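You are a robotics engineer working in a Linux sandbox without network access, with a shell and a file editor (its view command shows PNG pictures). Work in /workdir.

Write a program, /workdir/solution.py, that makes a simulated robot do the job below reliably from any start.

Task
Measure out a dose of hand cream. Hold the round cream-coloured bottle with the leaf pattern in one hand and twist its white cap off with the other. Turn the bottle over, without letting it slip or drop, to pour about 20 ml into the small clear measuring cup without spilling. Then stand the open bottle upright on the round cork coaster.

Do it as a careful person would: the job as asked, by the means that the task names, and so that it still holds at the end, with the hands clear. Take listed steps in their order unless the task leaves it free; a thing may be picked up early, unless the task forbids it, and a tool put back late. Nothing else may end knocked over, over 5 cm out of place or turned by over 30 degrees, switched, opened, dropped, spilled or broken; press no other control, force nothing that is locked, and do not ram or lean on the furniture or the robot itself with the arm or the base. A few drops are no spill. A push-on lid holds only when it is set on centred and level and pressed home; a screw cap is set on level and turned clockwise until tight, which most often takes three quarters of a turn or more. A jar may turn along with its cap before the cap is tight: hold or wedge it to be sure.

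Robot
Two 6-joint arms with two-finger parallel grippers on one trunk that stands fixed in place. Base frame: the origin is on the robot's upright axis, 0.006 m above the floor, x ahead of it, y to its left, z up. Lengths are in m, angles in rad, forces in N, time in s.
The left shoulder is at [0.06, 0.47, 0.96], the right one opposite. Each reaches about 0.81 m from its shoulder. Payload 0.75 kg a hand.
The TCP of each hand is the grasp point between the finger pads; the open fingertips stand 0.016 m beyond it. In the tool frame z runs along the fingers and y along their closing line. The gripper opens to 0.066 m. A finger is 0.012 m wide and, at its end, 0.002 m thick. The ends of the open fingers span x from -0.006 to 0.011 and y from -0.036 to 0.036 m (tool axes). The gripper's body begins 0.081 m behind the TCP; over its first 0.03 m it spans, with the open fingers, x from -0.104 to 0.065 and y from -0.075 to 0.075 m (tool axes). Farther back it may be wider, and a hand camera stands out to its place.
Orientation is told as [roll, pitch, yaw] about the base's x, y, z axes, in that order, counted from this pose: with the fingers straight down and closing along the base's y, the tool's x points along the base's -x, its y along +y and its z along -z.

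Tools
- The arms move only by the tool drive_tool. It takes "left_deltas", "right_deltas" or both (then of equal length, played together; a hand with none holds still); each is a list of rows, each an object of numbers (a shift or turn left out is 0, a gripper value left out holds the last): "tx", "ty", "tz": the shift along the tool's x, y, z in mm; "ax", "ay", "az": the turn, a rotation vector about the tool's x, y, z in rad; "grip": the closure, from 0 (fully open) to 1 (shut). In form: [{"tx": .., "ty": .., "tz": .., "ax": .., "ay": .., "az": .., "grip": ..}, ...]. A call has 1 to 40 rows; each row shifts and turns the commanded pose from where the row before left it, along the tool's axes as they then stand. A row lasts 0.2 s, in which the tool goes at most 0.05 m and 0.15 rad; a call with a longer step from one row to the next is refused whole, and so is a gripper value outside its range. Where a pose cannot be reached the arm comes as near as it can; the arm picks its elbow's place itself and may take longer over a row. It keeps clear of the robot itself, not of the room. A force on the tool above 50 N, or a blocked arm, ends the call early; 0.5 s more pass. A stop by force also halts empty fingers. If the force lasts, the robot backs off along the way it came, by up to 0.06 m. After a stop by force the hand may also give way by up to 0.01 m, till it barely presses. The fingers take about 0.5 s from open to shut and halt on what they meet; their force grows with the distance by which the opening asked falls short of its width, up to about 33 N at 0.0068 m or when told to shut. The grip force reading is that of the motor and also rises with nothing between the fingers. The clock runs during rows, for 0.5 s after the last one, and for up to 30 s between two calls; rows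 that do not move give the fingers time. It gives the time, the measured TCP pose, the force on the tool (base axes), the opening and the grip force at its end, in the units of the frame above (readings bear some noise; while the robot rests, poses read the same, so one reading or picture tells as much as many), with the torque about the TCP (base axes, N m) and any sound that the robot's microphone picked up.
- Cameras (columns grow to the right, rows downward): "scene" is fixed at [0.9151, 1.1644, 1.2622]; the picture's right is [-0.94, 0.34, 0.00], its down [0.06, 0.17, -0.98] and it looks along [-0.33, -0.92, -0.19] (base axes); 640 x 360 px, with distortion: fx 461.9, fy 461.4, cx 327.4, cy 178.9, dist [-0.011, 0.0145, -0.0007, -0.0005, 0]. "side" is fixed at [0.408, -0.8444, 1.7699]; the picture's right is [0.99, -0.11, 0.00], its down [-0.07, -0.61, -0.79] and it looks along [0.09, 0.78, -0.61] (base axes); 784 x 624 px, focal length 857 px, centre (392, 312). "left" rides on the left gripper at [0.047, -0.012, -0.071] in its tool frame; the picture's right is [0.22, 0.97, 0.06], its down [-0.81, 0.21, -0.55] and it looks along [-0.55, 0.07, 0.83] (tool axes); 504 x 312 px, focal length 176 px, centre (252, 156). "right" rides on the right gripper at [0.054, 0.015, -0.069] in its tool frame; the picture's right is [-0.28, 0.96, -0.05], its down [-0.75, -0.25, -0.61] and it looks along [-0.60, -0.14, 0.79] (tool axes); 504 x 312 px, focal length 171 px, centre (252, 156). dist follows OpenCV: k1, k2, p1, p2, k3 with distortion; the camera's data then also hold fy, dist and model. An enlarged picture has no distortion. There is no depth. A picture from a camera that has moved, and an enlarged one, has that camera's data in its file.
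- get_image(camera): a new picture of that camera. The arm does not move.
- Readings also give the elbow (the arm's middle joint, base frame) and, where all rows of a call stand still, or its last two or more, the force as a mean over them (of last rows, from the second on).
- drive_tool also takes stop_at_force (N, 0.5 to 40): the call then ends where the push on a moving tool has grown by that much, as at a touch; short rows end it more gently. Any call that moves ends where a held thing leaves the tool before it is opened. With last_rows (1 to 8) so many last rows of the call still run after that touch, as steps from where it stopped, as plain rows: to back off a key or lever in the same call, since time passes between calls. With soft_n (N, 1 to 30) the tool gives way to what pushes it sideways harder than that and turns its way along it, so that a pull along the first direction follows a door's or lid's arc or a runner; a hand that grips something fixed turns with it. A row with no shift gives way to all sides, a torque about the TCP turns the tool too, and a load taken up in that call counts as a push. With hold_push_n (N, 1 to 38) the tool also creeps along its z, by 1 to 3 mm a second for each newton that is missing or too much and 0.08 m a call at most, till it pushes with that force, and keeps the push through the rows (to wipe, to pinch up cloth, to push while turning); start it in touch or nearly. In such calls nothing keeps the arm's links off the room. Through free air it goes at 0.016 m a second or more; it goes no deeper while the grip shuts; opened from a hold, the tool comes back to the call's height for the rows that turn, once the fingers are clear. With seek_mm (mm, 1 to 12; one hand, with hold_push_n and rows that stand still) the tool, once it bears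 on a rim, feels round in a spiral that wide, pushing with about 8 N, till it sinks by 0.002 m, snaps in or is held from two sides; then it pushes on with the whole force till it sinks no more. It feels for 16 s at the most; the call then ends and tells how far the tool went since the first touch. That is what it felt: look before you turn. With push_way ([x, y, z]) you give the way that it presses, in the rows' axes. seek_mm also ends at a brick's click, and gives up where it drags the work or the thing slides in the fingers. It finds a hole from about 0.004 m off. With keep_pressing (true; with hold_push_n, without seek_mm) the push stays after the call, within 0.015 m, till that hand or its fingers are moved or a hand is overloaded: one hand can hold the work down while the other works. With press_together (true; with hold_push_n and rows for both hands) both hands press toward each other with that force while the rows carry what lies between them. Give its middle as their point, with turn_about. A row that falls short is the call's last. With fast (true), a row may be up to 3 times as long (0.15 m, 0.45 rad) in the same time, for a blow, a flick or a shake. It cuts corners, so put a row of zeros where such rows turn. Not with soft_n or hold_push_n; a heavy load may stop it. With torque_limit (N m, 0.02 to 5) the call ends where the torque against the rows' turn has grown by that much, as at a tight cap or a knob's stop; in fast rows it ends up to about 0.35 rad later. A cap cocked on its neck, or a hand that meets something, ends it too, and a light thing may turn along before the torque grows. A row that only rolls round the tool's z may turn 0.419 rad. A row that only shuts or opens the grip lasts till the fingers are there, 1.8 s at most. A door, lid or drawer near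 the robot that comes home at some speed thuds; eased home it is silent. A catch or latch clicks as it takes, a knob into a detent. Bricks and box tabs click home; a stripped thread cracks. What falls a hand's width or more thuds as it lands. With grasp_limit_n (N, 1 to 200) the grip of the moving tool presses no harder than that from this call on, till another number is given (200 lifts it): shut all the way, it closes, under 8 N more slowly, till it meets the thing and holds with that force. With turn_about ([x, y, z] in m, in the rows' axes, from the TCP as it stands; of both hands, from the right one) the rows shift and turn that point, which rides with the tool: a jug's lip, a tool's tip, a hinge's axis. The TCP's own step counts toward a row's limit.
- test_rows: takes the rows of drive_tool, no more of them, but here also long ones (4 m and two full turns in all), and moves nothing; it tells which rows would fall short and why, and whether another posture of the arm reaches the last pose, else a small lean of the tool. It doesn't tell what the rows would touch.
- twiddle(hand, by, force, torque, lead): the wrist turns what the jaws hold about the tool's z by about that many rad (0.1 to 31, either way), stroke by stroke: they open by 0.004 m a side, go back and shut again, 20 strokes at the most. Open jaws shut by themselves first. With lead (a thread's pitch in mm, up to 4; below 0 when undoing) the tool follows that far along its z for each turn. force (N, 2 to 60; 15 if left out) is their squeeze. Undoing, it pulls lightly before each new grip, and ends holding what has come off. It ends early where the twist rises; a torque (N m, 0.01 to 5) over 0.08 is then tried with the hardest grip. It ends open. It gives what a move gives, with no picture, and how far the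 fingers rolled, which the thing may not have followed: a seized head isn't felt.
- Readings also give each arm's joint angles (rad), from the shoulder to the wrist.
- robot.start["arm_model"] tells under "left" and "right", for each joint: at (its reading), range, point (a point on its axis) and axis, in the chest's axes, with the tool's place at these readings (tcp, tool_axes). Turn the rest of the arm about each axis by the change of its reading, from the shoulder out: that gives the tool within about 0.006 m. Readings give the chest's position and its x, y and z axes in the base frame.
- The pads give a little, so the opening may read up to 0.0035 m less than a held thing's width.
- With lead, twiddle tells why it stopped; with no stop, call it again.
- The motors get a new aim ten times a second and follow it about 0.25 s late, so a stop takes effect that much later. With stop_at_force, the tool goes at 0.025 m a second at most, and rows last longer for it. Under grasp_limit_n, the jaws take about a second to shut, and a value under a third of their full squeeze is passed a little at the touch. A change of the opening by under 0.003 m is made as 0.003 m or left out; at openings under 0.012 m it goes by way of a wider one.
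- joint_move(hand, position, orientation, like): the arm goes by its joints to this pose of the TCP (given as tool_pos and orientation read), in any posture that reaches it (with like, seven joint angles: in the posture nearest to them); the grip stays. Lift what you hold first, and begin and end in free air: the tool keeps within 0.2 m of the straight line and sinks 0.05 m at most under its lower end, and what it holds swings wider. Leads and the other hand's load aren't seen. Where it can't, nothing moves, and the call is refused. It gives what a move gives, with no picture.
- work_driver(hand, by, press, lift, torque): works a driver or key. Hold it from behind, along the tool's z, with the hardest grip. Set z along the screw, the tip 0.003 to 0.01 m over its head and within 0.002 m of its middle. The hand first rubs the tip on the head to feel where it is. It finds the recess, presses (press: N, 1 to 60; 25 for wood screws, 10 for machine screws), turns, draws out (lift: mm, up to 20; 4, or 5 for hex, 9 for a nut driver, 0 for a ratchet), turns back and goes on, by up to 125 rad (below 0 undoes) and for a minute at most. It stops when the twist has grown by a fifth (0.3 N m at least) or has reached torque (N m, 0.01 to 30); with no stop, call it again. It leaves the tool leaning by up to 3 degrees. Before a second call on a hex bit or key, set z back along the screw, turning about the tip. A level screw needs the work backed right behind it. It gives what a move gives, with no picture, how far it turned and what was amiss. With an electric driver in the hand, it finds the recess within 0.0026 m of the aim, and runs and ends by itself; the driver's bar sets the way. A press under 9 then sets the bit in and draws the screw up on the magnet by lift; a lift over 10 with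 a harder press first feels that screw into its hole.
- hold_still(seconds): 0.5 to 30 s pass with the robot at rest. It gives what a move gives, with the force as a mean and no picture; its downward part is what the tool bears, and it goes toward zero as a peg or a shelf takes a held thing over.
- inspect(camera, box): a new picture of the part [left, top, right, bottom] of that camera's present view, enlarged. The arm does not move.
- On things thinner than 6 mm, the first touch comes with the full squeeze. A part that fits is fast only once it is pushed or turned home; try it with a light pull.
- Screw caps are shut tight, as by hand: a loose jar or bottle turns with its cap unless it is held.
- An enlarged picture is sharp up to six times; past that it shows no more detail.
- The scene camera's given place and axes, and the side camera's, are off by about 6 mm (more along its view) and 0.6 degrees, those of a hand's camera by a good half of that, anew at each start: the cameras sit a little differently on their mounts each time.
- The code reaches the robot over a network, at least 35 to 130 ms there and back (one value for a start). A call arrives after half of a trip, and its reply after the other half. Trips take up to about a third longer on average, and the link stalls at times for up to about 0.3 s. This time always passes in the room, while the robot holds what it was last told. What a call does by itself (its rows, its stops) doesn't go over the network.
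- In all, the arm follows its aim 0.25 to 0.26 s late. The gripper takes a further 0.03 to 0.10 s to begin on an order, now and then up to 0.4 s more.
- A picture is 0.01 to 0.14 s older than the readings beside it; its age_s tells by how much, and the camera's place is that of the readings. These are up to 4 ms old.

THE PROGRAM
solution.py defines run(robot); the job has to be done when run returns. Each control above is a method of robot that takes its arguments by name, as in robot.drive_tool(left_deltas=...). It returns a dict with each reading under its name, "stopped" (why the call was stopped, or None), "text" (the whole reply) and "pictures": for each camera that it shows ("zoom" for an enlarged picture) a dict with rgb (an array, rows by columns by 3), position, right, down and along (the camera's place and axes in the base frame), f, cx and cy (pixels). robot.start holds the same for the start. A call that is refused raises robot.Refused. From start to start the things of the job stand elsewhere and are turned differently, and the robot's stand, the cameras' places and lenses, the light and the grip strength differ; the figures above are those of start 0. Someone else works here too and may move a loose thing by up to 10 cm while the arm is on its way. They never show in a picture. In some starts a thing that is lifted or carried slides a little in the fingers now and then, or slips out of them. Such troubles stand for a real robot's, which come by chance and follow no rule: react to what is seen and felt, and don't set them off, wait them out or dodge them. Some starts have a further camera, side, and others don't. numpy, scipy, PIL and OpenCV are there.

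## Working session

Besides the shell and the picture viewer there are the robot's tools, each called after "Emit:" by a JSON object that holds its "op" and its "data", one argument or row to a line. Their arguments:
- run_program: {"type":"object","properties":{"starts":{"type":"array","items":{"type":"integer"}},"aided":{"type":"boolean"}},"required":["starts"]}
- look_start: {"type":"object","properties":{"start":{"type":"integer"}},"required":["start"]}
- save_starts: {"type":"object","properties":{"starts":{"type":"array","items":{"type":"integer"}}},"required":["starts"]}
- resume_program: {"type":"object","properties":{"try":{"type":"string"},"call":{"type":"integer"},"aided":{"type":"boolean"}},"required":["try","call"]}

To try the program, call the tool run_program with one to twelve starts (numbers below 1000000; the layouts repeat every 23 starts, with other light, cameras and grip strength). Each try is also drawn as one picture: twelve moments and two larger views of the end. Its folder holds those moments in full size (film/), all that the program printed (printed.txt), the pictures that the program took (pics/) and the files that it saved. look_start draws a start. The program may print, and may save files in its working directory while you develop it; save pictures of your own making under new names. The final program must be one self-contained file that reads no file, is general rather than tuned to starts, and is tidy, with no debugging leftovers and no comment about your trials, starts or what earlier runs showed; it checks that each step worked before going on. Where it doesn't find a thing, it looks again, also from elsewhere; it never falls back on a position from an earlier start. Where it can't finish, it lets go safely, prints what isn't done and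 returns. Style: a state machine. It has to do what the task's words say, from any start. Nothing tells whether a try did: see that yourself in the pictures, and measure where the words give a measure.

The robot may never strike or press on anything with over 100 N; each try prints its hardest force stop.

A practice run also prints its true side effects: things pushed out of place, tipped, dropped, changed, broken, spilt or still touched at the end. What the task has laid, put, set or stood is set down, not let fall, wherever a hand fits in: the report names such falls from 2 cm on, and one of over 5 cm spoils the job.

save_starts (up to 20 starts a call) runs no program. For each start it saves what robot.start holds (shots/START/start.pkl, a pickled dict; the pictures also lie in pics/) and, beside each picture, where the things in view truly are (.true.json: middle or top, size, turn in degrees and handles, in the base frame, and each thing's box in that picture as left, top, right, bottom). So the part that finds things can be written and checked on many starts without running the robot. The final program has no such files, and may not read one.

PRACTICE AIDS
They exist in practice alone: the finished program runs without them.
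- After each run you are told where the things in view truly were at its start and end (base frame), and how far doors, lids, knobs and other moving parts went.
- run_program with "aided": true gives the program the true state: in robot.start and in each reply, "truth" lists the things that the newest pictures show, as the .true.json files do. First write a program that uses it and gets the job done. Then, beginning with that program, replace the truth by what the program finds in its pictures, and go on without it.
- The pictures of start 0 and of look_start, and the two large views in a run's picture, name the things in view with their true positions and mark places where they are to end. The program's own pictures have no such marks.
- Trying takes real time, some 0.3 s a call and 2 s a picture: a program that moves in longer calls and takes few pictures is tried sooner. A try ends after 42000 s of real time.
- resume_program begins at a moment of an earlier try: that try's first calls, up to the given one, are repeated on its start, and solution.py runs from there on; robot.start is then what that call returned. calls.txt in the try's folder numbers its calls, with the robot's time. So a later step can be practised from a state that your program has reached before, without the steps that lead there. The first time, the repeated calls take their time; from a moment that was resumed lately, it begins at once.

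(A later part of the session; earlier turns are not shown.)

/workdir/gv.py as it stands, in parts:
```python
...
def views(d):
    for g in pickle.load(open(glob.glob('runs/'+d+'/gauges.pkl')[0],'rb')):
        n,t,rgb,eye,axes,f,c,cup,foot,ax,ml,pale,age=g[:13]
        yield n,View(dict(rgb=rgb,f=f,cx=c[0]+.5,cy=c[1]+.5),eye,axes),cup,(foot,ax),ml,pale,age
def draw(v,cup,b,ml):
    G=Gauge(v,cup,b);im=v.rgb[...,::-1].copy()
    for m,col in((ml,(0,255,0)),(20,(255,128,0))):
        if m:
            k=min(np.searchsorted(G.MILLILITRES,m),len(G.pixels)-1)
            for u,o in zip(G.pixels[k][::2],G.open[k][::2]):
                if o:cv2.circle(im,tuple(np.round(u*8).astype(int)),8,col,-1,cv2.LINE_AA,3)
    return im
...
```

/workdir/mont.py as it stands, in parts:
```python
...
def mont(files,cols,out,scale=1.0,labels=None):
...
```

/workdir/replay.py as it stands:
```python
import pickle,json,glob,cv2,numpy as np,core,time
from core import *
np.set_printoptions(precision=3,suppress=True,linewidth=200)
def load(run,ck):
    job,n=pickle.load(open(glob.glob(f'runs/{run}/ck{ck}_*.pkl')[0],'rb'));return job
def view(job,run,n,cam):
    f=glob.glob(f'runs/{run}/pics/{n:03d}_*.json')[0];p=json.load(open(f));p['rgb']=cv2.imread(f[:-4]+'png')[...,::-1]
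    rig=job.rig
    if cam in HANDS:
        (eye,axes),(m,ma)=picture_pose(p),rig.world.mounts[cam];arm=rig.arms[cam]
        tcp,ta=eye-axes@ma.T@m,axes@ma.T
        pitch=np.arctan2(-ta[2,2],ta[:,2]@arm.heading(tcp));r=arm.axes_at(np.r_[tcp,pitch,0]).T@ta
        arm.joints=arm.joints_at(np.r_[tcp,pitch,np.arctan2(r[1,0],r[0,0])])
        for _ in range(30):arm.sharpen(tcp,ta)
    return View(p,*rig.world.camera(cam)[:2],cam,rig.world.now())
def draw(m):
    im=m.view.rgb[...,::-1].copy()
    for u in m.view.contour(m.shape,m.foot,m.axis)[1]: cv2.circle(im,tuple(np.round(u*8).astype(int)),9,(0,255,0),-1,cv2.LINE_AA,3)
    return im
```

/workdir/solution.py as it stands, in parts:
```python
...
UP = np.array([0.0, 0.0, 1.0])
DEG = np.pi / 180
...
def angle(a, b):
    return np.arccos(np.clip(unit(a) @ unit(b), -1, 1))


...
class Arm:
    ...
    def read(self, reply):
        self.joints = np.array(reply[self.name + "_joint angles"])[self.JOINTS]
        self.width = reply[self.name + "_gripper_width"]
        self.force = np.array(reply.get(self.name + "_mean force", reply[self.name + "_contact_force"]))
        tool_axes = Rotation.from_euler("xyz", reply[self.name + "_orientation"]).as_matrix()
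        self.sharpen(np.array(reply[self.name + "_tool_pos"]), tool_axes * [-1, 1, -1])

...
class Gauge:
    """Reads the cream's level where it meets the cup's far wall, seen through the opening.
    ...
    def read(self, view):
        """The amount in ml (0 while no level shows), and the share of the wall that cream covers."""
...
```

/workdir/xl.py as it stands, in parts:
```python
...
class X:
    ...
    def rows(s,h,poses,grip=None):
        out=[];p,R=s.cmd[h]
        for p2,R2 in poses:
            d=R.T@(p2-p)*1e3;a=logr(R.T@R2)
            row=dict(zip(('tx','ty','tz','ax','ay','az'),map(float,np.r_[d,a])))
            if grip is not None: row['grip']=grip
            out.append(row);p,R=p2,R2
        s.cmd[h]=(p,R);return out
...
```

View /workdir/runs/033_start1016/film.png

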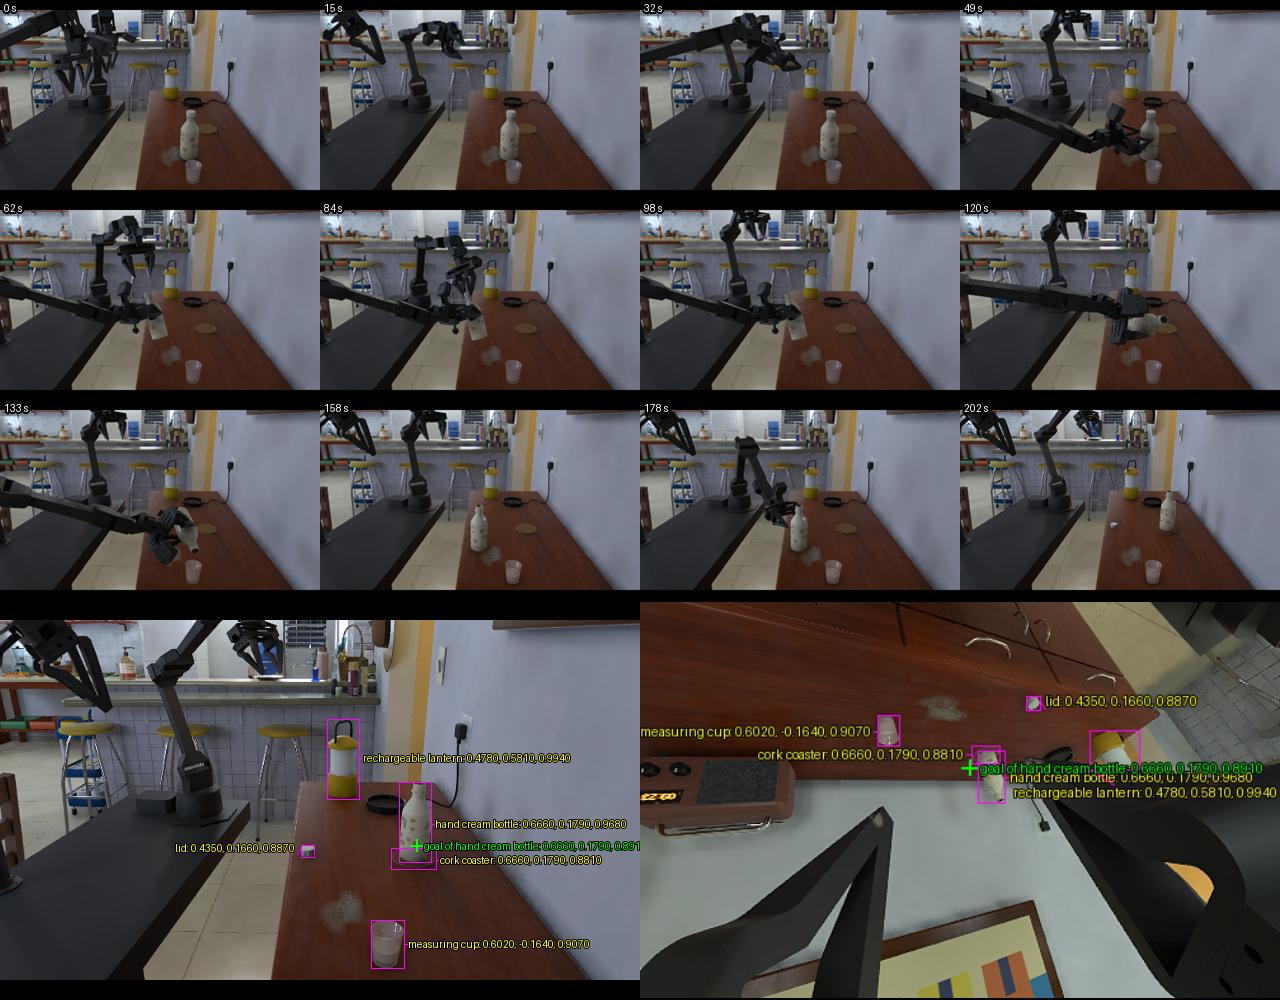

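Emit:
{"op": "run_program", "data": {
  "starts": [1024,1025,1026,1027,1028,1029,1030,1031,1032,1033,1034,1041]
}}

```text
start 1024: the program ran to its end; ended at 180 s after 179 calls; force stops 0; side effects: none; picture: runs/034_start1024/film.png
truly, at the start (base frame, m): hand cream bottle middle [0.504, 0.0, 0.966], turned -103.0 degrees; measuring cup middle [0.627, -0.029, 0.91], turned 42.0 degrees; cork coaster middle [0.582, 0.266, 0.884], turned 153.0 degrees; lid middle [0.504, 0.0, 1.045], turned -103.0 degrees
truly, at the end (base frame, m): hand cream bottle middle [0.582, 0.265, 0.971], turned -78.0 degrees; measuring cup middle [0.627, -0.029, 0.91], turned 42.0 degrees; cork coaster middle [0.582, 0.266, 0.884], turned 153.0 degrees; lid middle [0.439, -0.16, 0.89], turned 41.0 degrees
truly, parts that move: second sideboard drawer slides from 0 (shut) to 288 (open) mm: 0 at the start, 0 to 0 on the way, 0 at the end; third sideboard drawer slides from 0 (shut) to 288 (open) mm: 0 at the start, 0 to 0 on the way, 0 at the end; first sideboard drawer slides from 0 (shut) to 288 (open) mm: 0 at the start, 0 to 0 on the way, 0 at the end
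The cup holds 18.5 ml.

start 1025: the program ran to its end; ended at 207 s after 203 calls; force stops 0; side effects: none; picture: runs/034_start1025/film.png
truly, at the start (base frame, m): hand cream bottle middle [0.631, -0.008, 0.966], turned -112.0 degrees; measuring cup middle [0.567, -0.21, 0.909], turned -36.0 degrees; cork coaster middle [0.718, 0.139, 0.884], turned 89.0 degrees; lid middle [0.631, -0.008, 1.045], turned -112.0 degrees
truly, at the end (base frame, m): hand cream bottle middle [0.72, 0.139, 0.97], turned -94.0 degrees; measuring cup middle [0.567, -0.21, 0.909], turned -36.0 degrees; cork coaster middle [0.718, 0.139, 0.884], turned 89.0 degrees; lid middle [0.435, 0.155, 0.89], turned 77.0 degrees
truly, parts that move: second sideboard drawer slides from 0 (shut) to 288 (open) mm: 0 at the start, 0 to 0 on the way, 0 at the end; third sideboard drawer slides from 0 (shut) to 288 (open) mm: 0 at the start, 0 to 0 on the way, 0 at the end; lantern switch turns from -7 (shut) to 7 (open) degrees: -7 at the start, -7 to -7 on the way, -7 at the end; first sideboard drawer slides from 0 (shut) to 288 (open) mm: 0 at the start, 0 to 0 on the way, 0 at the end; radio volume knob turns from 0 (shut) to 270 (open) degrees: 0 at the start, 0 to 0 on the way, 0 at the end
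The cup holds 22.9 ml.

start 1026: the program ran to its end; ended at 197 s after 194 calls; force stops 0; side effects: none; picture: runs/034_start1026/film.png
truly, at the start (base frame, m): hand cream bottle middle [0.444, 0.052, 0.967], turned 113.0 degrees; measuring cup middle [0.569, -0.252, 0.911], turned 91.0 degrees; cork coaster middle [0.674, 0.059, 0.886], turned -161.0 degrees; lid middle [0.444, 0.052, 1.047], turned 113.0 degrees
truly, at the end (base frame, m): hand cream bottle middle [0.674, 0.056, 0.972], turned 123.0 degrees; measuring cup middle [0.569, -0.252, 0.911], turned 91.0 degrees; cork coaster middle [0.675, 0.057, 0.886], turned -161.0 degrees; lid middle [0.462, 0.154, 0.891], turned -70.0 degrees; rechargeable lantern middle [0.493, 0.58, 0.998], turned -53.0 degrees; lantern switch middle [0.454, 0.55, 0.919], turned to -7.0 degrees (shut -7.0, open 7.0)
truly, parts that move: lantern switch turns from -7 (shut) to 7 (open) degrees: -7 at the start, -7 to -7 on the way, -7 at the end; second sideboard drawer slides from 0 (shut) to 288 (open) mm: 0 at the start, 0 to 0 on the way, 0 at the end; third sideboard drawer slides from 0 (shut) to 288 (open) mm: 0 at the start, 0 to 0 on the way, 0 at the end; first sideboard drawer slides from 0 (shut) to 288 (open) mm: 0 at the start, 0 to 0 on the way, 0 at the end; radio volume knob turns from 0 (shut) to 270 (open) degrees: 0 at the start, 0 to 0 on the way, 0 at the end; radio tuning knob turns from 0 (shut) to 270 (open) degrees: 0 at the start, 0 to 0 on the way, 0 at the end
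The cup holds 21.3 ml.

start 1027: the program ran to its end; ended at 168 s after 195 calls; force stops 0; side effects: none; picture: runs/034_start1027/film.png
truly, at the start (base frame, m): hand cream bottle middle [0.48, -0.175, 0.955], turned -162.0 degrees; measuring cup middle [0.649, -0.356, 0.899], turned -24.0 degrees; cork coaster middle [0.604, 0.063, 0.873], turned -104.0 degrees; lid middle [0.48, -0.175, 1.034], turned -162.0 degrees; lantern switch middle [0.554, 0.567, 0.906], turned to -7.0 degrees (shut -7.0, open 7.0); rechargeable lantern middle [0.601, 0.552, 0.986], turned -108.0 degrees
truly, at the end (base frame, m): hand cream bottle middle [0.611, 0.061, 0.96], turned -153.0 degrees; measuring cup middle [0.649, -0.356, 0.899], turned -24.0 degrees; cork coaster middle [0.604, 0.063, 0.873], turned -104.0 degrees; lid middle [0.462, 0.14, 0.879], turned 33.0 degrees
truly, parts that move: lantern switch turns from -7 (shut) to 7 (open) degrees: -7 at the start, -7 to -7 on the way, -7 at the end; third sideboard drawer slides from 0 (shut) to 288 (open) mm: 0 at the start, 0 to 0 on the way, 0 at the end; second sideboard drawer slides from 0 (shut) to 288 (open) mm: 0 at the start, 0 to 0 on the way, 0 at the end; first sideboard drawer slides from 0 (shut) to 288 (open) mm: 0 at the start, 0 to 0 on the way, 0 at the end; radio volume knob turns from 0 (shut) to 270 (open) degrees: 0 at the start, 0 to 0 on the way, 0 at the end; radio tuning knob turns from 0 (shut) to 270 (open) degrees: 0 at the start, 0 to 0 on the way, 0 at the end
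The cup holds 20.5 ml.

start 1028: the program ran to its end; ended at 171 s after 196 calls; force stops 0; side effects: none; picture: runs/034_start1028/film.png
truly, at the start (base frame, m): hand cream bottle middle [0.623, -0.407, 0.963], turned 111.0 degrees; measuring cup middle [0.711, -0.357, 0.906], turned -1.0 degrees; cork coaster middle [0.581, -0.192, 0.881], turned 110.0 degrees; rechargeable lantern middle [0.449, 0.304, 0.994], turned -37.0 degrees; lantern switch middle [0.42, 0.264, 0.914], turned to -7.0 degrees (shut -7.0, open 7.0); lid middle [0.623, -0.407, 1.042], turned 111.0 degrees
truly, at the end (base frame, m): hand cream bottle middle [0.583, -0.189, 0.967], turned 133.0 degrees; measuring cup middle [0.711, -0.357, 0.906], turned -1.0 degrees; cork coaster middle [0.581, -0.192, 0.881], turned 110.0 degrees; rechargeable lantern middle [0.449, 0.304, 0.994], turned -37.0 degrees; lantern switch middle [0.42, 0.264, 0.914], turned to -7.0 degrees (shut -7.0, open 7.0); lid middle [0.422, 0.118, 0.887], turned -30.0 degrees
truly, parts that move: lantern switch turns from -7 (shut) to 7 (open) degrees: -7 at the start, -7 to -7 on the way, -7 at the end; third sideboard drawer slides from 0 (shut) to 288 (open) mm: 0 at the start, 0 to 0 on the way, 0 at the end; second sideboard drawer slides from 0 (shut) to 288 (open) mm: 0 at the start, 0 to 0 on the way, 0 at the end; first sideboard drawer slides from 0 (shut) to 288 (open) mm: 0 at the start, 0 to 0 on the way, 0 at the end
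The cup holds 19.5 ml.

start 1029: the program ran to its end; ended at 193 s after 200 calls; force stops 0; side effects: none; picture: runs/034_start1029/film.png
truly, at the start (base frame, m): hand cream bottle middle [0.602, -0.06, 0.965], turned 95.0 degrees; measuring cup middle [0.485, -0.261, 0.909], turned -2.0 degrees; cork coaster middle [0.703, 0.121, 0.884], turned -83.0 degrees; lid middle [0.602, -0.06, 1.045], turned 95.0 degrees; lantern switch middle [0.545, 0.623, 0.917], turned to -7.0 degrees (shut -7.0, open 7.0); rechargeable lantern middle [0.589, 0.646, 0.996], turned -63.0 degrees
truly, at the end (base frame, m): hand cream bottle middle [0.699, 0.117, 0.97], turned 120.0 degrees; measuring cup middle [0.485, -0.261, 0.909], turned -2.0 degrees; cork coaster middle [0.705, 0.122, 0.884], turned -84.0 degrees; lid middle [0.465, 0.15, 0.889], turned -64.0 degrees
truly, parts that move: lantern switch turns from -7 (shut) to 7 (open) degrees: -7 at the start, -7 to -7 on the way, -7 at the end; second sideboard drawer slides from 0 (shut) to 288 (open) mm: 0 at the start, 0 to 0 on the way, 0 at the end; third sideboard drawer slides from 0 (shut) to 288 (open) mm: 0 at the start, 0 to 0 on the way, 0 at the end; first sideboard drawer slides from 0 (shut) to 288 (open) mm: 0 at the start, 0 to 0 on the way, 0 at the end; radio volume knob turns from 0 (shut) to 270 (open) degrees: 0 at the start, 0 to 0 on the way, 0 at the end; radio tuning knob turns from 0 (shut) to 270 (open) degrees: 0 at the start, 0 to 0 on the way, 0 at the end
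The cup holds 21.4 ml.

start 1030: the program ran to its end; ended at 175 s after 193 calls; force stops 0; side effects: none; picture: runs/034_start1030/film.png
truly, at the start (base frame, m): hand cream bottle middle [0.5, 0.299, 0.973], turned 134.0 degrees; measuring cup middle [0.722, 0.143, 0.916], turned 85.0 degrees; cork coaster middle [0.681, 0.333, 0.891], turned -63.0 degrees; lid middle [0.5, 0.299, 1.052], turned 134.0 degrees; ceiling fan dial middle [0.305, -0.725, 1.259], turned to -0.0 degrees (shut 0.0, open 120.0); table lamp switch middle [0.571, -0.445, 0.981], slid to -0.0 (shut 0.0, open 0.002); table lamp middle [0.65, -0.418, 1.099], turned -72.0 degrees
truly, at the end (base frame, m): hand cream bottle middle [0.682, 0.332, 0.978], turned 143.0 degrees; measuring cup middle [0.722, 0.143, 0.916], turned 85.0 degrees; cork coaster middle [0.682, 0.332, 0.891], turned -63.0 degrees; lid middle [0.463, -0.159, 0.897], turned -107.0 degrees; table lamp switch middle [0.571, -0.445, 0.981], slid to -0.0 (shut 0.0, open 0.002); ceiling fan dial middle [0.305, -0.725, 1.259], turned to -0.0 degrees (shut 0.0, open 120.0)
truly, parts that move: ceiling fan dial turns from 0 (shut) to 120 (open) degrees: -0 at the start, -0 to -0 on the way, -0 at the end; table lamp switch slides from 0 (shut) to 2 (open) mm: -0 at the start, -0 to -0 on the way, -0 at the end; radio volume knob turns from 0 (shut) to 270 (open) degrees: 0 at the start, 0 to 0 on the way, 0 at the end; second sideboard drawer slides from 0 (shut) to 288 (open) mm: 0 at the start, 0 to 0 on the way, 0 at the end; third sideboard drawer slides from 0 (shut) to 288 (open) mm: 0 at the start, 0 to 0 on the way, 0 at the end; radio tuning knob turns from 0 (shut) to 270 (open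) degrees: 0 at the start, 0 to 0 on the way, 0 at the end; fourth sideboard drawer slides from 0 (shut) to 288 (open) mm: -0 at the start, -0 to -0 on the way, -0 at the end
The cup holds 23.6 ml.

start 1031: the program ran to its end; ended at 162 s after 230 calls; force stops 0; side effects: none; picture: runs/034_start1031/film.png
truly, at the start (base frame, m): hand cream bottle middle [0.414, -0.102, 0.956], turned -154.0 degrees; measuring cup middle [0.548, -0.217, 0.9], turned 120.0 degrees; cork coaster middle [0.68, -0.053, 0.874], turned -170.0 degrees; lid middle [0.414, -0.102, 1.035], turned -154.0 degrees; lantern switch middle [0.525, 0.507, 0.907], turned to -7.0 degrees (shut -7.0, open 7.0); rechargeable lantern middle [0.569, 0.528, 0.987], turned -64.0 degrees
truly, at the end (base frame, m): hand cream bottle middle [0.681, -0.051, 0.961], turned -166.0 degrees; measuring cup middle [0.548, -0.217, 0.9], turned 120.0 degrees; cork coaster middle [0.682, -0.052, 0.874], turned -170.0 degrees; lid middle [0.441, 0.166, 0.88], turned 30.0 degrees
truly, parts that move: lantern switch turns from -7 (shut) to 7 (open) degrees: -7 at the start, -7 to -7 on the way, -7 at the end; second sideboard drawer slides from 0 (shut) to 288 (open) mm: 0 at the start, 0 to 0 on the way, 0 at the end; third sideboard drawer slides from 0 (shut) to 288 (open) mm: 0 at the start, 0 to 0 on the way, 0 at the end; first sideboard drawer slides from 0 (shut) to 288 (open) mm: 0 at the start, 0 to 0 on the way, 0 at the end
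The cup holds 19.4 ml.

start 1032: the program ran to its end; ended at 196 s after 199 calls; force stops 0; side effects: none; picture: runs/034_start1032/film.png
truly, at the start (base frame, m): hand cream bottle middle [0.672, -0.086, 0.971], turned -173.0 degrees; measuring cup middle [0.592, -0.113, 0.915], turned -158.0 degrees; cork coaster middle [0.518, 0.102, 0.889], turned 41.0 degrees; rechargeable lantern middle [0.542, 0.562, 1.002], turned -117.0 degrees; lantern switch middle [0.497, 0.585, 0.922], turned to -7.0 degrees (shut -7.0, open 7.0); lid middle [0.672, -0.086, 1.05], turned -173.0 degrees; lantern dock middle [0.649, 0.444, 0.897], turned -91.0 degrees
truly, at the end (base frame, m): hand cream bottle middle [0.516, 0.104, 0.976], turned -153.0 degrees; measuring cup middle [0.592, -0.113, 0.915], turned -158.0 degrees; cork coaster middle [0.518, 0.102, 0.889], turned 41.0 degrees; lid middle [0.441, 0.18, 0.895], turned 19.0 degrees
truly, parts that move: lantern switch turns from -7 (shut) to 7 (open) degrees: -7 at the start, -7 to -7 on the way, -7 at the end; second sideboard drawer slides from 0 (shut) to 288 (open) mm: 0 at the start, 0 to 0 on the way, 0 at the end; third sideboard drawer slides from 0 (shut) to 288 (open) mm: 0 at the start, 0 to 0 on the way, 0 at the end; first sideboard drawer slides from 0 (shut) to 288 (open) mm: 0 at the start, 0 to 0 on the way, 0 at the end
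The cup holds 20.4 ml.

start 1033: the program ran to its end; ended at 196 s after 190 calls; force stops 0; side effects: none; picture: runs/034_start1033/film.png
truly, at the start (base frame, m): hand cream bottle middle [0.567, 0.003, 0.962], turned -165.0 degrees; measuring cup middle [0.723, -0.168, 0.906], turned -67.0 degrees; cork coaster middle [0.715, 0.163, 0.881], turned 154.0 degrees; lid middle [0.567, 0.003, 1.042], turned -165.0 degrees
truly, at the end (base frame, m): hand cream bottle middle [0.717, 0.162, 0.967], turned -147.0 degrees; measuring cup middle [0.723, -0.168, 0.906], turned -67.0 degrees; cork coaster middle [0.716, 0.163, 0.881], turned 154.0 degrees; rechargeable lantern middle [0.433, 0.626, 0.993], turned -137.0 degrees; lid middle [0.438, 0.162, 0.886], turned 20.0 degrees
truly, parts that move: second sideboard drawer slides from 0 (shut) to 288 (open) mm: 0 at the start, 0 to 0 on the way, 0 at the end; third sideboard drawer slides from 0 (shut) to 288 (open) mm: 0 at the start, 0 to 0 on the way, 0 at the end; first sideboard drawer slides from 0 (shut) to 288 (open) mm: 0 at the start, 0 to 0 on the way, 0 at the end; radio volume knob turns from 0 (shut) to 270 (open) degrees: 0 at the start, 0 to 0 on the way, 0 at the end; radio tuning knob turns from 0 (shut) to 270 (open) degrees: 0 at the start, 0 to 0 on the way, 0 at the end
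The cup holds 20.8 ml.

start 1034: the program ran to its end; ended at 167 s after 184 calls; force stops 0; side effects: none; picture: runs/034_start1034/film.png
truly, at the start (base frame, m): hand cream bottle middle [0.531, -0.057, 0.954], turned 22.0 degrees; measuring cup middle [0.661, -0.096, 0.898], turned 87.0 degrees; cork coaster middle [0.558, 0.061, 0.872], turned 86.0 degrees; lid middle [0.531, -0.057, 1.033], turned 22.0 degrees
truly, at the end (base frame, m): hand cream bottle middle [0.559, 0.065, 0.959], turned 28.0 degrees; measuring cup middle [0.661, -0.096, 0.898], turned 87.0 degrees; cork coaster middle [0.559, 0.062, 0.872], turned 86.0 degrees; rechargeable lantern middle [0.474, 0.461, 0.985], turned -140.0 degrees; lid middle [0.452, 0.16, 0.878], turned -147.0 degrees
truly, parts that move: second sideboard drawer slides from 0 (shut) to 288 (open) mm: 0 at the start, 0 to 0 on the way, 0 at the end; third sideboard drawer slides from 0 (shut) to 288 (open) mm: 0 at the start, 0 to 0 on the way, 0 at the end; first sideboard drawer slides from 0 (shut) to 288 (open) mm: 0 at the start, 0 to 0 on the way, 0 at the end
The cup holds 20.8 ml.

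start 1041: the program ran to its end; ended at 183 s after 186 calls; force stops 0; side effects: none; picture: runs/034_start1041/film.png
truly, at the start (base frame, m): hand cream bottle middle [0.687, 0.153, 0.96], turned 66.0 degrees; measuring cup middle [0.526, 0.136, 0.904], turned 0.0 degrees; cork coaster middle [0.679, 0.286, 0.879], turned -49.0 degrees; table lamp switch middle [0.647, -0.527, 0.969], slid to -0.0 (shut 0.0, open 0.002); lid middle [0.687, 0.153, 1.04], turned 66.0 degrees
truly, at the end (base frame, m): hand cream bottle middle [0.682, 0.285, 0.965], turned 77.0 degrees; measuring cup middle [0.526, 0.136, 0.904], turned 0.0 degrees; cork coaster middle [0.682, 0.285, 0.879], turned -50.0 degrees; lid middle [0.462, -0.164, 0.884], turned -174.0 degrees
truly, parts that move: table lamp switch slides from 0 (shut) to 2 (open) mm: -0 at the start, -0 to -0 on the way, -0 at the end; second sideboard drawer slides from 0 (shut) to 288 (open) mm: 0 at the start, 0 to 0 on the way, 0 at the end; third sideboard drawer slides from 0 (shut) to 288 (open) mm: 0 at the start, 0 to 0 on the way, 0 at the end; radio volume knob turns from 0 (shut) to 270 (open) degrees: 0 at the start, 0 to 0 on the way, 0 at the end; radio tuning knob turns from 0 (shut) to 270 (open) degrees: 0 at the start, 0 to 0 on the way, 0 at the end; fourth sideboard drawer slides from 0 (shut) to 288 (open) mm: -0 at the start, -0 to -0 on the way, -0 at the end
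The cup holds 21.9 ml.
```

Emit:
{"op": "save_starts", "data": {
  "starts": [1012,1013,1014,1015,1017,1019,1020,1021,1022,1023,1024,1025,1026,1027,1028,1029,1030,1031,1033,1041]
}}

```text
shots/1012: start.pkl, pics/000_scene.true.json, pics/000_right.true.json, pics/000_left.true.json, pics/000_side.true.json
shots/1013: start.pkl, pics/000_scene.true.json, pics/000_right.true.json, pics/000_left.true.json, pics/000_side.true.json
shots/1014: start.pkl, pics/000_scene.true.json, pics/000_right.true.json, pics/000_left.true.json, pics/000_side.true.json
shots/1015: start.pkl, pics/000_scene.true.json, pics/000_right.true.json, pics/000_left.true.json, pics/000_side.true.json
shots/1017: start.pkl, pics/000_scene.true.json, pics/000_right.true.json, pics/000_left.true.json, pics/000_side.true.json
shots/1019: start.pkl, pics/000_scene.true.json, pics/000_right.true.json, pics/000_left.true.json, pics/000_side.true.json
shots/1020: start.pkl, pics/000_scene.true.json, pics/000_right.true.json, pics/000_left.true.json, pics/000_side.true.json
shots/1021: start.pkl, pics/000_scene.true.json, pics/000_right.true.json, pics/000_left.true.json, pics/000_side.true.json
shots/1022: start.pkl, pics/000_scene.true.json, pics/000_right.true.json, pics/000_left.true.json, pics/000_side.true.json
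shots/1023: start.pkl, pics/000_scene.true.json, pics/000_right.true.json, pics/000_left.true.json, pics/000_side.true.json
shots/1024: start.pkl, pics/000_scene.true.json, pics/000_right.true.json, pics/000_left.true.json, pics/000_side.true.json
shots/1025: start.pkl, pics/000_scene.true.json, pics/000_right.true.json, pics/000_left.true.json, pics/000_side.true.json
shots/1026: start.pkl, pics/000_scene.true.json, pics/000_right.true.json, pics/000_left.true.json, pics/000_side.true.json
shots/1027: start.pkl, pics/000_scene.true.json, pics/000_right.true.json, pics/000_left.true.json, pics/000_side.true.json
shots/1028: start.pkl, pics/000_scene.true.json, pics/000_right.true.json, pics/000_left.true.json, pics/000_side.true.json
shots/1029: start.pkl, pics/000_scene.true.json, pics/000_right.true.json, pics/000_left.true.json, pics/000_side.true.json
shots/1030: start.pkl, pics/000_scene.true.json, pics/000_right.true.json, pics/000_left.true.json, pics/000_side.true.json
shots/1031: start.pkl, pics/000_scene.true.json, pics/000_right.true.json, pics/000_left.true.json, pics/000_side.true.json
shots/1033: start.pkl, pics/000_scene.true.json, pics/000_right.true.json, pics/000_left.true.json, pics/000_side.true.json
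shots/1041: start.pkl, pics/000_scene.true.json, pics/000_right.true.json, pics/000_left.true.json, pics/000_side.true.json
```

```bash
cd /workdir && cat rg.py; cat mont.py
```

```text
"""rebuilds the gauge frames of a run from its pictures"""
from rs import *
import replay
def frames(run):
    J=survey(run);rig=J.rig;out=[];cup=J.things.foot('cup');T=[l.split() for l in open(f'runs/{run}/calls.txt') if l[0].isdigit()]
    T=[float(l[1]) for l in T if l[3] in('inspect','get_image')];F=[x for x in sorted(glob.glob(f'runs/{run}/pics/*.json')) if not x.split('/')[-1].startswith('000')];assert len(T)==len(F)
    for t,x in zip(T,F):
        p=json.load(open(x));eye,axes=picture_pose(p);n=int(x.split('/')[-1][:3])
        if t<100 or 'zoom' not in x or norm(eye-cup)>.27:continue
        for h in HANDS:
            ta=axes@rig.world.mounts[h][1].T
            if abs(ta[:,2]@skew(UP)@rig.arms[h].heading(eye-ta@rig.world.mounts[h][0]))<.04 and ta[2,0]>-.8:break
        else:continue
        rig.arms[h].loaded=True;v=replay.view(J,run,n,h);b=rig.world.pose(rig.world.held(h,*planned_hold(FLAT)))[:2]
        sh=PartlyHidden(Rim(CUP),OPENED,b);m=v.fit(sh,*v.search(sh,cup,UP,.012),.01)
        out.append((n,t,v,m,b))
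    pickle.dump([(n,t,v.rgb,v.eye,v.axes,v.f,v.centre,m.foot,*b,0.,0,0) for n,t,v,m,b in out],open(f'runs/{run}/gauges.pkl','wb'))
    return out
if __name__=='__main__':
  for run in sys.argv[1:]:
    print('\n##',run,end=' ');lo=[];lt=0;Fr=frames(run)
    for i,(n,t,v,m,b) in enumerate(Fr):
        try:a,c=Gauge(v,m.foot,b).read(v)
        except Trouble:a,c=0,0
        px=v.contour(m.shape,m.foot,m.axis)[1];px=.7*px+.3*v.project(m.foot+m.axis*.027);hu=v.sample(v.tints,px)[v.inside(px),:2]
        lo.append((m.share,m.seen,*np.median(hu,0)));tl=angle(b[1],UP)/DEG
        if not m.holds(.4):print(f'[FAIL {n} {np.round(lo[-1],2)}]',end=' ')
        elif (a or c>.02) and (t-lt>.35 or i+1==len(Fr) or Fr[i+1][1]-t>.6):lt=t;print(f'{tl:.0f}°{t%100:.1f}:'+(f'{a:.1f}' if a else f'c{c*100:.0f}'),end=' ')
    print('min',np.min(lo,0).round(2))
import sys,cv2,numpy as np
def mont(files,cols,out,scale=1.0,labels=None):
    ims=[cv2.imread(f) if isinstance(f,str) else f for f in files]
    ims=[cv2.resize(i,None,fx=scale,fy=scale,interpolation=cv2.INTER_AREA if scale<1 else cv2.INTER_CUBIC) for i in ims]
    h=max(i.shape[0] for i in ims);w=max(i.shape[1] for i in ims)
    rows=(len(ims)+cols-1)//cols
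    M=np.zeros((rows*h,cols*w,3),np.uint8)
    for k,i in enumerate(ims):
        r,c=divmod(k,cols);M[r*h:r*h+i.shape[0],c*w:c*w+i.shape[1]]=i
        cv2.putText(M,str(labels[k] if labels else k),(c*w+4,r*h+16),0,0.55,(0,255,255),2)
    cv2.imwrite(out,M)
```

```bash
cd /workdir && nproc; R="033_start1012 033_start1013 033_start1014 033_start1015 033_start1017 033_start1019 033_start1020 033_start1021 033_start1022 033_start1023 034_start1024 034_start1025 034_start1026 034_start1027 034_start1028 034_start1029 034_start1030 034_start1031 034_start1033 034_start1041"; echo $R | tr ' ' '\n' | OMP_NUM_THREADS=1 OPENBLAS_NUM_THREADS=1 timeout 560 xargs -P 4 -I{} sh -c 'python rg.py {} > runs/{}/rg.txt 2>&1'; for r in $R; do grep -v '^$' runs/$r/rg.txt | tail -1 | sed 's/min.*//' | cut -c1-260; done
```

```text
2
## 033_start1012 116°48.3:8.1 116°48.7:12.9 56°52.2:22.8 56°52.4:22.7 
## 033_start1013 117°41.5:c9 117°41.9:6.9 117°42.3:7.3 117°42.7:11.3 117°43.1:13.3 117°43.4:14.6 57°46.9:21.7 57°47.1:21.7 
## 033_start1014 [FAIL 131 [0.56 0.56 0.14 0.12]] [FAIL 138 [0.51 0.51 0.14 0.12]] 114°64.0:c10 114°64.4:3.2 114°64.8:9.0 114°65.1:11.0 55°68.9:21.7 55°69.1:21.7 
## 033_start1015 111°35.1:c9 111°35.6:c8 111°36.0:c5 111°36.4:c7 111°36.8:4.9 111°37.2:9.0 111°37.7:10.8 111°38.1:12.1 111°38.5:13.4 111°38.9:14.8 111°39.1:15.6 55°42.3:20.8 55°42.4:20.8 
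## 033_start1017 116°48.2:c7 116°48.7:c7 116°49.1:c9 116°49.5:7.6 116°49.9:10.0 116°50.3:12.2 116°50.6:14.1 60°54.1:19.6 60°54.2:19.5 
## 033_start1019 116°48.3:c18 116°48.8:c4 116°49.2:c10 116°49.6:c13 116°50.0:7.9 116°50.5:11.7 116°50.8:13.7 60°54.6:20.1 60°54.8:20.0 
## 033_start1020 116°56.7:c26 116°57.1:7.4 116°57.5:10.4 116°57.6:12.4 60°61.2:20.7 60°61.4:20.6 
## 033_start1021 116°55.3:6.2 116°55.8:11.1 116°56.2:13.1 116°56.4:14.2 56°60.3:19.6 [FAIL 183 [ 0.  0. nan nan]] 
## 033_start1022 110°29.3:c13 110°29.7:c5 110°30.2:c2 110°30.7:c18 110°31.2:3.7 110°31.6:6.9 110°32.0:8.5 110°32.4:9.9 110°32.8:11.4 110°33.2:12.9 110°33.6:14.4 62°36.7:19.1 62°36.8:18.7 
## 033_start1023 115°77.8:c11 115°78.2:6.3 115°78.6:10.2 115°79.0:13.0 58°82.4:21.2 [FAIL 199 [ 0.  0. nan nan]] 
## 034_start1024 101°34.3:c2 116°52.9:c11 116°53.3:2.9 116°53.7:8.8 116°54.2:11.9 58°57.8:18.6 58°58.0:18.5 
## 034_start1025 116°46.7:c10 116°47.1:8.8 116°47.5:11.3 116°47.9:14.0 116°48.2:16.4 57°51.6:23.2 57°51.8:23.0 
## 034_start1026 109°37.4:c10 109°37.8:c9 109°38.2:c3 109°38.6:2.4 109°39.0:6.0 109°39.5:7.9 109°39.9:10.2 109°40.3:12.3 109°40.7:14.2 59°43.9:21.2 59°44.1:21.3 
## 034_start1027 118°39.5:c12 118°39.9:c19 118°40.3:c18 118°40.7:8.9 118°41.1:12.0 118°41.3:13.2 62°44.9:19.5 62°45.1:18.6 
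## 034_start1028 116°46.4:c17 116°46.8:c7 116°47.2:c15 116°47.6:6.7 116°48.0:9.4 116°48.4:13.0 116°48.7:14.6 57°52.2:19.5 57°52.3:19.5 
## 034_start1029 116°37.9:c17 116°38.3:c35 116°38.7:7.0 116°39.0:9.8 60°42.7:21.7 60°42.9:21.6 
## 034_start1030 122°50.8:c28 122°51.2:c25 122°51.6:9.4 122°51.8:11.5 56°55.2:23.7 56°55.4:23.8 
## 034_start1031 110°34.1:c4 110°34.5:c6 110°35.0:c2 110°35.5:c5 110°36.0:c5 110°36.6:c2 110°37.0:3.5 110°37.4:4.9 110°37.8:6.9 110°38.2:8.4 110°38.6:9.8 110°39.0:11.2 110°39.4:13.5 110°39.8:13.9 110°40.0:14.6 60°43.2:19.2 60°43.4:18.5 
## 034_start1033 112°39.2:7.2 112°39.6:c27 112°40.0:11.9 112°40.1:14.0 58°43.5:20.8 58°43.7:20.8 
## 034_start1041 115°54.2:c2 117°56.2:4.8 [FAIL 174 [ 0.88  0.39 -0.08  0.06]] 117°56.6:8.9 117°57.1:11.2 [FAIL 181 [ 0.88  0.39 -0.08  0.06]] 117°57.6:14.4 51°61.2:22.8 [FAIL 189 [ 0.  0. nan nan]] 
```

```bash
cd /workdir && cat gl.py | head -30; ls -d runs/*/gauges.pkl | sed 's/runs.//; s/_.*//' | uniq -c | tr '\n' ' '; sed -n 1,40p gv.py
```

```text
import sys,glob,re
for d in sorted(glob.glob('runs/'+sys.argv[1]+'*')):
    T={int(l.split()[0]):float(l.split()[1]) for l in open(d+'/calls.txt') if l[0].isdigit()};print('\n##',d[5:],end=' ');last=None;lt=-9
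    L=open(d+'/printed.txt').read().split('\n')
    for i,l in enumerate(L):
        m=re.match(r'\s+\[(\d+)\] gauge t=\S+ tilt (\S+) .*seen (\S+) ml (\S+) covered (\S+)',l)
        if m:
            t=float(m[2]);now=T.get(int(m[1]),0)
            if m[3]!='1':print(' RETRY',end='')
            if t>70 and m[4]=='0.0' and float(m[5])<.02:continue
            if now-lt<.45 and 'gauge' in L[i+1]:continue
            if last is None or abs(t-last)>.5:print(f' |{t:.0f}°',end='')
            last=t;lt=now;print(f" {now%100:.1f}:{'c'+m[5][2:] if m[4]=='0.0' else m[4]}",end='')
        elif re.search(r'HOLDS|holds|^[a-z_]+:|STOP|TEXT|Not done|Error',l):print('\n  ',l.strip()[:150],end='')
      2 016       4 017       6 018       6 019       1 020       1 021       6 023       8 026       6 027       8 028       6 029       8 030       8 031       8 032      10 033      10 034 import pickle,sys,glob,cv2,numpy as np,core
from core import *
from mont import mont
def views(d):
    for g in pickle.load(open(glob.glob('runs/'+d+'/gauges.pkl')[0],'rb')):
        n,t,rgb,eye,axes,f,c,cup,foot,ax,ml,pale,age=g[:13]
        yield n,View(dict(rgb=rgb,f=f,cx=c[0]+.5,cy=c[1]+.5),eye,axes),cup,(foot,ax),ml,pale,age
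def draw(v,cup,b,ml):
    G=Gauge(v,cup,b);im=v.rgb[...,::-1].copy()
    for m,col in((ml,(0,255,0)),(20,(255,128,0))):
        if m:
            k=min(np.searchsorted(G.MILLILITRES,m),len(G.pixels)-1)
            for u,o in zip(G.pixels[k][::2],G.open[k][::2]):
                if o:cv2.circle(im,tuple(np.round(u*8).astype(int)),8,col,-1,cv2.LINE_AA,3)
    return im
if __name__=='__main__':
    ims=[];lab=[]
    for a in sys.argv[2:]:
        d,ix=a.split(':');V=list(views(d))
        for i in ix.split(','):
            n,v,cup,b,ml,pale,age=V[int(i)];ims.append(cv2.resize(draw(v,cup,b,ml),(420,260),interpolation=cv2.INTER_AREA));lab.append(f"{d[9:]} {n} {ml and round(ml,1)}")
    mont(ims,int(sys.argv[1]),'v/a.png',labels=lab)
```

```bash
cd /workdir && cat > ser.py <<'E'
from gv import *
out={}
for d in sorted(glob.glob('runs/03[0-4]*/gauges.pkl')+glob.glob('runs/02[6-8]*/gauges.pkl')):
    run=d.split('/')[1]
    if 'dev_cal' in open(f'runs/{run}/solution.py').read()[:200]:pass
    T={int(l.split()[0]):float(l.split()[1]) for l in open(f'runs/{run}/calls.txt') if l[0].isdigit()}
    S=[]
    for n,v,cup,b,ml,pale,age in views(run):
        try:a,c=Gauge(v,cup,b).read(v)
        except Trouble:a,c=0,0
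        S.append([n,0,angle(b[1],UP)/DEG,a,c])
    G=pickle.load(open(d,'rb'))
    for s,g in zip(S,G): s[1]=g[1] if run[:3]>='033' else T.get(g[0],0)
    out[run]=np.array(S)
pickle.dump(out,open('series.pkl','wb'))
E
time python ser.py; python - <<'E'
import pickle,numpy as np
from scipy import stats
D=pickle.load(open('/workdir/series.pkl','rb'));rows=[]
for run,S in D.items():
    hi=np.where((S[:,2]>95)&(S[:,3]>0))[0]
    if len(hi)<3:continue
    k=hi[0]
    while k+1<len(S) and S[k+1,2]>95:k+=1
    aft=[]
    for s in S[k+1:]:
        if s[2]>95:break
        if s[3]:aft.append(s[3])
    if not aft or not S[k,3]:continue
    W=S[[i for i in hi if i<=k and S[i,1]>S[k,1]-1.1]]
    if len(W)<3:continue
    r=stats.theilslopes(W[:,3],W[:,1])[0]
    rows.append((run[:3]+run[9:],S[k,3],r,aft[-1],len(W),np.median(np.diff(W[:,1]))))
rows.sort(key=lambda r:r[2])
print(*[f"{r[0]}:r{r[2]:.1f}+{r[3]-r[1]:.1f}" for r in rows])
E
```

```text
real	0m33.261s
user	0m29.601s
sys	0m3.419s
Traceback (most recent call last):
  File "<stdin>", line 5, in <module>
IndexError: too many indices for array: array is 1-dimensional, but 2 were indexed
```

```bash
cd /workdir && cat > ser2.py <<'E'
import pickle,numpy as np
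from scipy import stats
D=pickle.load(open('/workdir/series.pkl','rb'));rows=[]
for run,S in D.items():
    if not len(S):continue
    hi=np.where((S[:,2]>95)&(S[:,3]>0))[0]
    if len(hi)<3:continue
    k=hi[0]
    while k+1<len(S) and S[k+1,2]>95:k+=1
    aft=[]
    for s in S[k+1:]:
        if s[2]>95:break
        if s[3]:aft.append(s[3])
    if not aft or not S[k,3]:continue
    W=S[[i for i in hi if i<=k and S[i,1]>S[k,1]-1.1]]
    if len(W)<3:continue
    r=stats.theilslopes(W[:,3],W[:,1])[0]
    rows.append((run[1:3]+'_'+run[9:],S[k,3],r,aft[-1],len(W),np.mean(np.diff(W[:,1]))))
rows.sort(key=lambda r:r[2])
if __name__=='__main__':
  print(*[f"{r[0]}:r{r[2]:.1f}+{r[3]-r[1]:.1f}" for r in rows])
  A=np.array([r[1:] for r in rows]);y=A[:,2]-A[:,0]
  for X in (np.c_[np.ones(len(A)),A[:,1]],np.c_[np.ones(len(A)),A[:,1],A[:,1]*A[:,4]],np.c_[np.ones(len(A)),A[:,1],A[:,0]-14]):
    c=np.linalg.lstsq(X,y,rcond=None)[0];print(c.round(2),(y-X@c).std().round(2))
  e=y-3.7-.45*A[:,1].clip(2,16);print('now',e.mean(),e.std(),'final',A[:,2].mean(),A[:,2].std())
E
python ser2.py
```

```text
26_7:r1.4+4.9 30_307:r1.9+6.1 26_245:r2.8+5.1 28_301:r3.0+7.5 31_312:r3.1+5.4 33_1015:r3.4+5.2 34_1031:r3.4+3.9 32_318:r3.4+5.9 31_309:r3.4+4.5 30_145:r3.7+6.2 32_315:r3.8+6.2 26_251:r4.0+5.9 33_1022:r4.1+4.4 30_310:r4.3+8.4 28_299:r4.5+5.8 34_1026:r4.8+7.1 27_240:r5.0+5.3 28_305:r5.1+5.7 26_234:r5.2+5.5 27_242:r5.2+5.3 30_308:r5.2+5.7 33_1013:r5.2+7.1 32_314:r5.2+5.9 31_313:r5.4+10.3 26_252:r5.5+7.4 33_1021:r5.5+4.7 26_247:r5.6+5.3 32_316:r5.6+7.9 32_320:r5.6+6.1 33_1017:r5.7+5.4 26_233:r5.8+6.6 32_317:r5.9+6.4 34_1041:r6.1+8.4 27_250:r6.3+7.3 27_241:r6.5+7.2 28_300:r6.9+7.8 34_1028:r7.0+4.9 33_1019:r7.0+6.3 34_1027:r7.1+5.4 34_1033:r7.1+6.9 34_1025:r7.4+6.6 28_7:r7.7+8.1 33_1023:r8.4+8.4 32_321:r8.5+7.1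 28_302:r8.8+8.4 32_319:r9.5+7.8 33_1020:r9.7+8.2 34_1024:r10.0+6.6 34_1030:r10.5+12.3 33_1014:r11.2+10.7 33_1012:r11.7+9.9 31_311:r12.2+9.2 34_1029:r13.3+11.8 28_233:r14.1+12.2
[3.66 0.52] 1.26
[3.64 0.48 0.42] 1.25
[2.96 0.6  0.09] 1.21
now 0.40793854481178893 1.2720154628843185 final 23.634022667882366 4.310435642845444
```

```bash
cd /workdir && python - <<'E'
from gv import *
ims=[];lab=[]
for d,i in (('034_start1030',-1),('034_start1025',-1),('033_start1012',-1),('033_start1019',-1),('034_start1024',-1),('033_start1022',-1)):
    n,v,cup,b,*_=list(views(d))[i];ml=Gauge(v,cup,b).read(v)[0]
    im=draw(v,cup,b,ml);k=min(520/im.shape[1],340/im.shape[0]);ims.append(cv2.resize(im,None,fx=k,fy=k,interpolation=cv2.INTER_AREA));lab.append(f'{d[9:]} {ml:.1f}')
mont(ims,3,'v/a.png',labels=lab)
E
```

```text
(no output)
```

View /workdir/v/a.png

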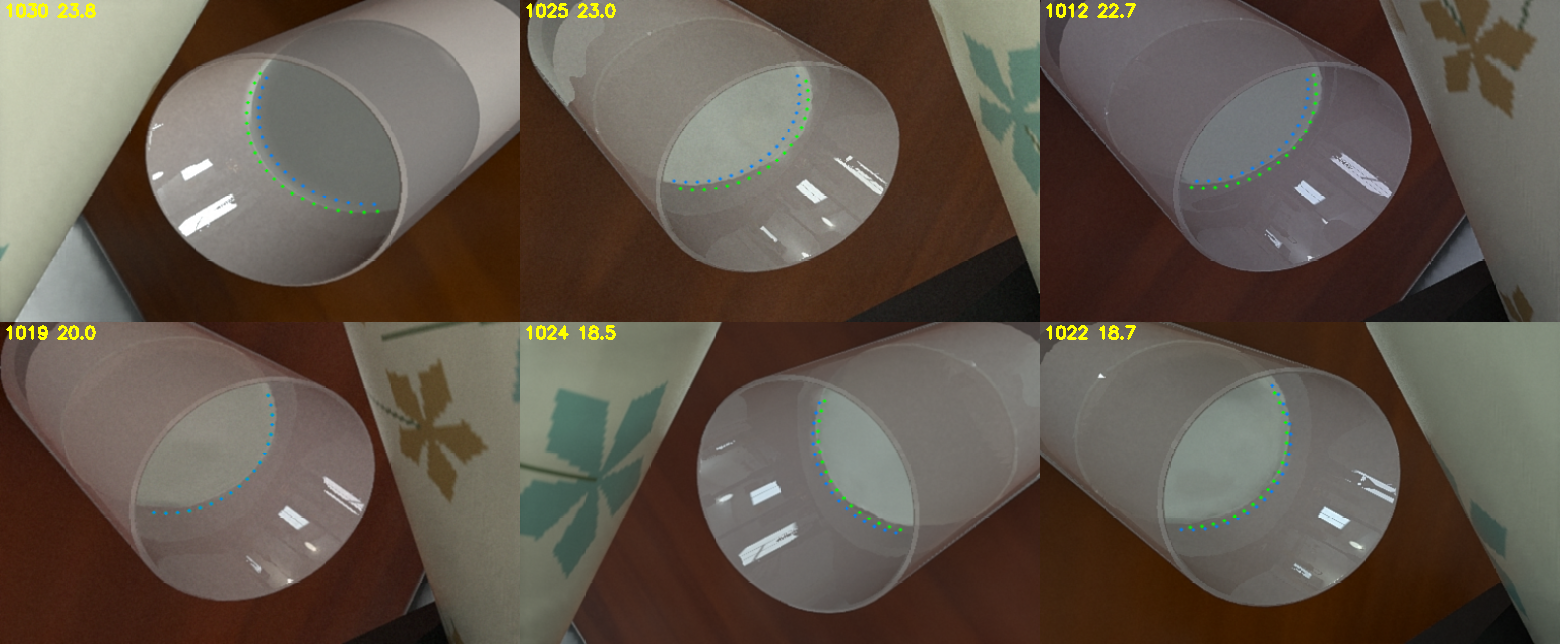

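```bash
cd /workdir && cat > ser3.py <<'E'
import pickle,numpy as np
from scipy import stats
D=pickle.load(open('/workdir/series.pkl','rb'));P=[]
for run,S in D.items():
    if not len(S):continue
    hi=np.where((S[:,2]>95)&(S[:,3]>0))[0]
    if len(hi)<3:continue
    k=hi[0]
    while k+1<len(S) and S[k+1,2]>95:k+=1
    aft=[]
    for s in S[k+1:]:
        if s[2]>95:break
        if s[3]:aft.append(s[3])
    if aft and S[k,3]:P.append((run,S[hi[hi<=k]][:,[1,3]],aft[-1]))
def sim(a,b,lo,hi):
    out=[]
    for run,W,fin in P:
        for i in range(len(W)):
            w=W[:i+1];w=w[w[:,0]>w[-1,0]-1.1]
            r=stats.theilslopes(w[:,1],w[:,0])[0] if len(w)>2 else 5
            if W[i,1]+a+b*np.clip(r,lo,hi)>=20:break
        else: out.append(fin+20-(W[-1,1]+a+b*np.clip(r,lo,hi))+.3);continue
        w=W[W[:,0]>min(W[i,0],W[-1,0]-1.1)-.01];r=stats.theilslopes(w[:,1],w[:,0])[0]
        out.append(fin-r*(W[-1,0]-W[i,0]))
    return np.array(out)
for p in ((3.7,.45,2,16),(3.3,.58,2,16),(2.5,.7,5,15),(2.2,.7,5,15),(1.6,.8,5,15),(3,.65,4,15)):
    o=sim(*p);print(p,len(o),o.mean().round(2),o.std().round(2),np.sort(o)[[0,1,2,3,-4,-3,-2,-1]].round(1))
o=sim(2.5,.7,5,15);print([(P[i][0],o[i].round(1)) for i in np.argsort(o)[[0,1,-2,-1]]])
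E
python ser3.py 2>/dev/null
```

```text
(3.7, 0.45, 2, 16) 54 20.08 1.36 [17.3 17.5 17.8 18.4 22.9 22.9 23.1 24.2]
(3.3, 0.58, 2, 16) 54 19.32 1.93 [13.5 14.2 16.5 16.5 22.1 22.4 22.9 23.8]
(2.5, 0.7, 5, 15) 54 19.06 2.05 [12.5 14.2 15.7 16.5 22.  22.1 22.4 23.8]
(2.2, 0.7, 5, 15) 54 19.4 1.97 [13.5 14.2 16.5 16.5 22.  22.1 22.9 23.8]
(1.6, 0.8, 5, 15) 54 18.77 2.65 [10.7 12.5 12.8 13.7 22.  22.1 22.9 23.8]
(3, 0.65, 4, 15) 54 18.99 1.98 [13.5 14.2 15.7 16.5 22.  22.1 22.4 23.8]
[('034_start1024', np.float64(12.5)), ('033_start1021', np.float64(14.2)), ('030_start310', np.float64(22.4)), ('034_start1030', np.float64(23.8))]
```

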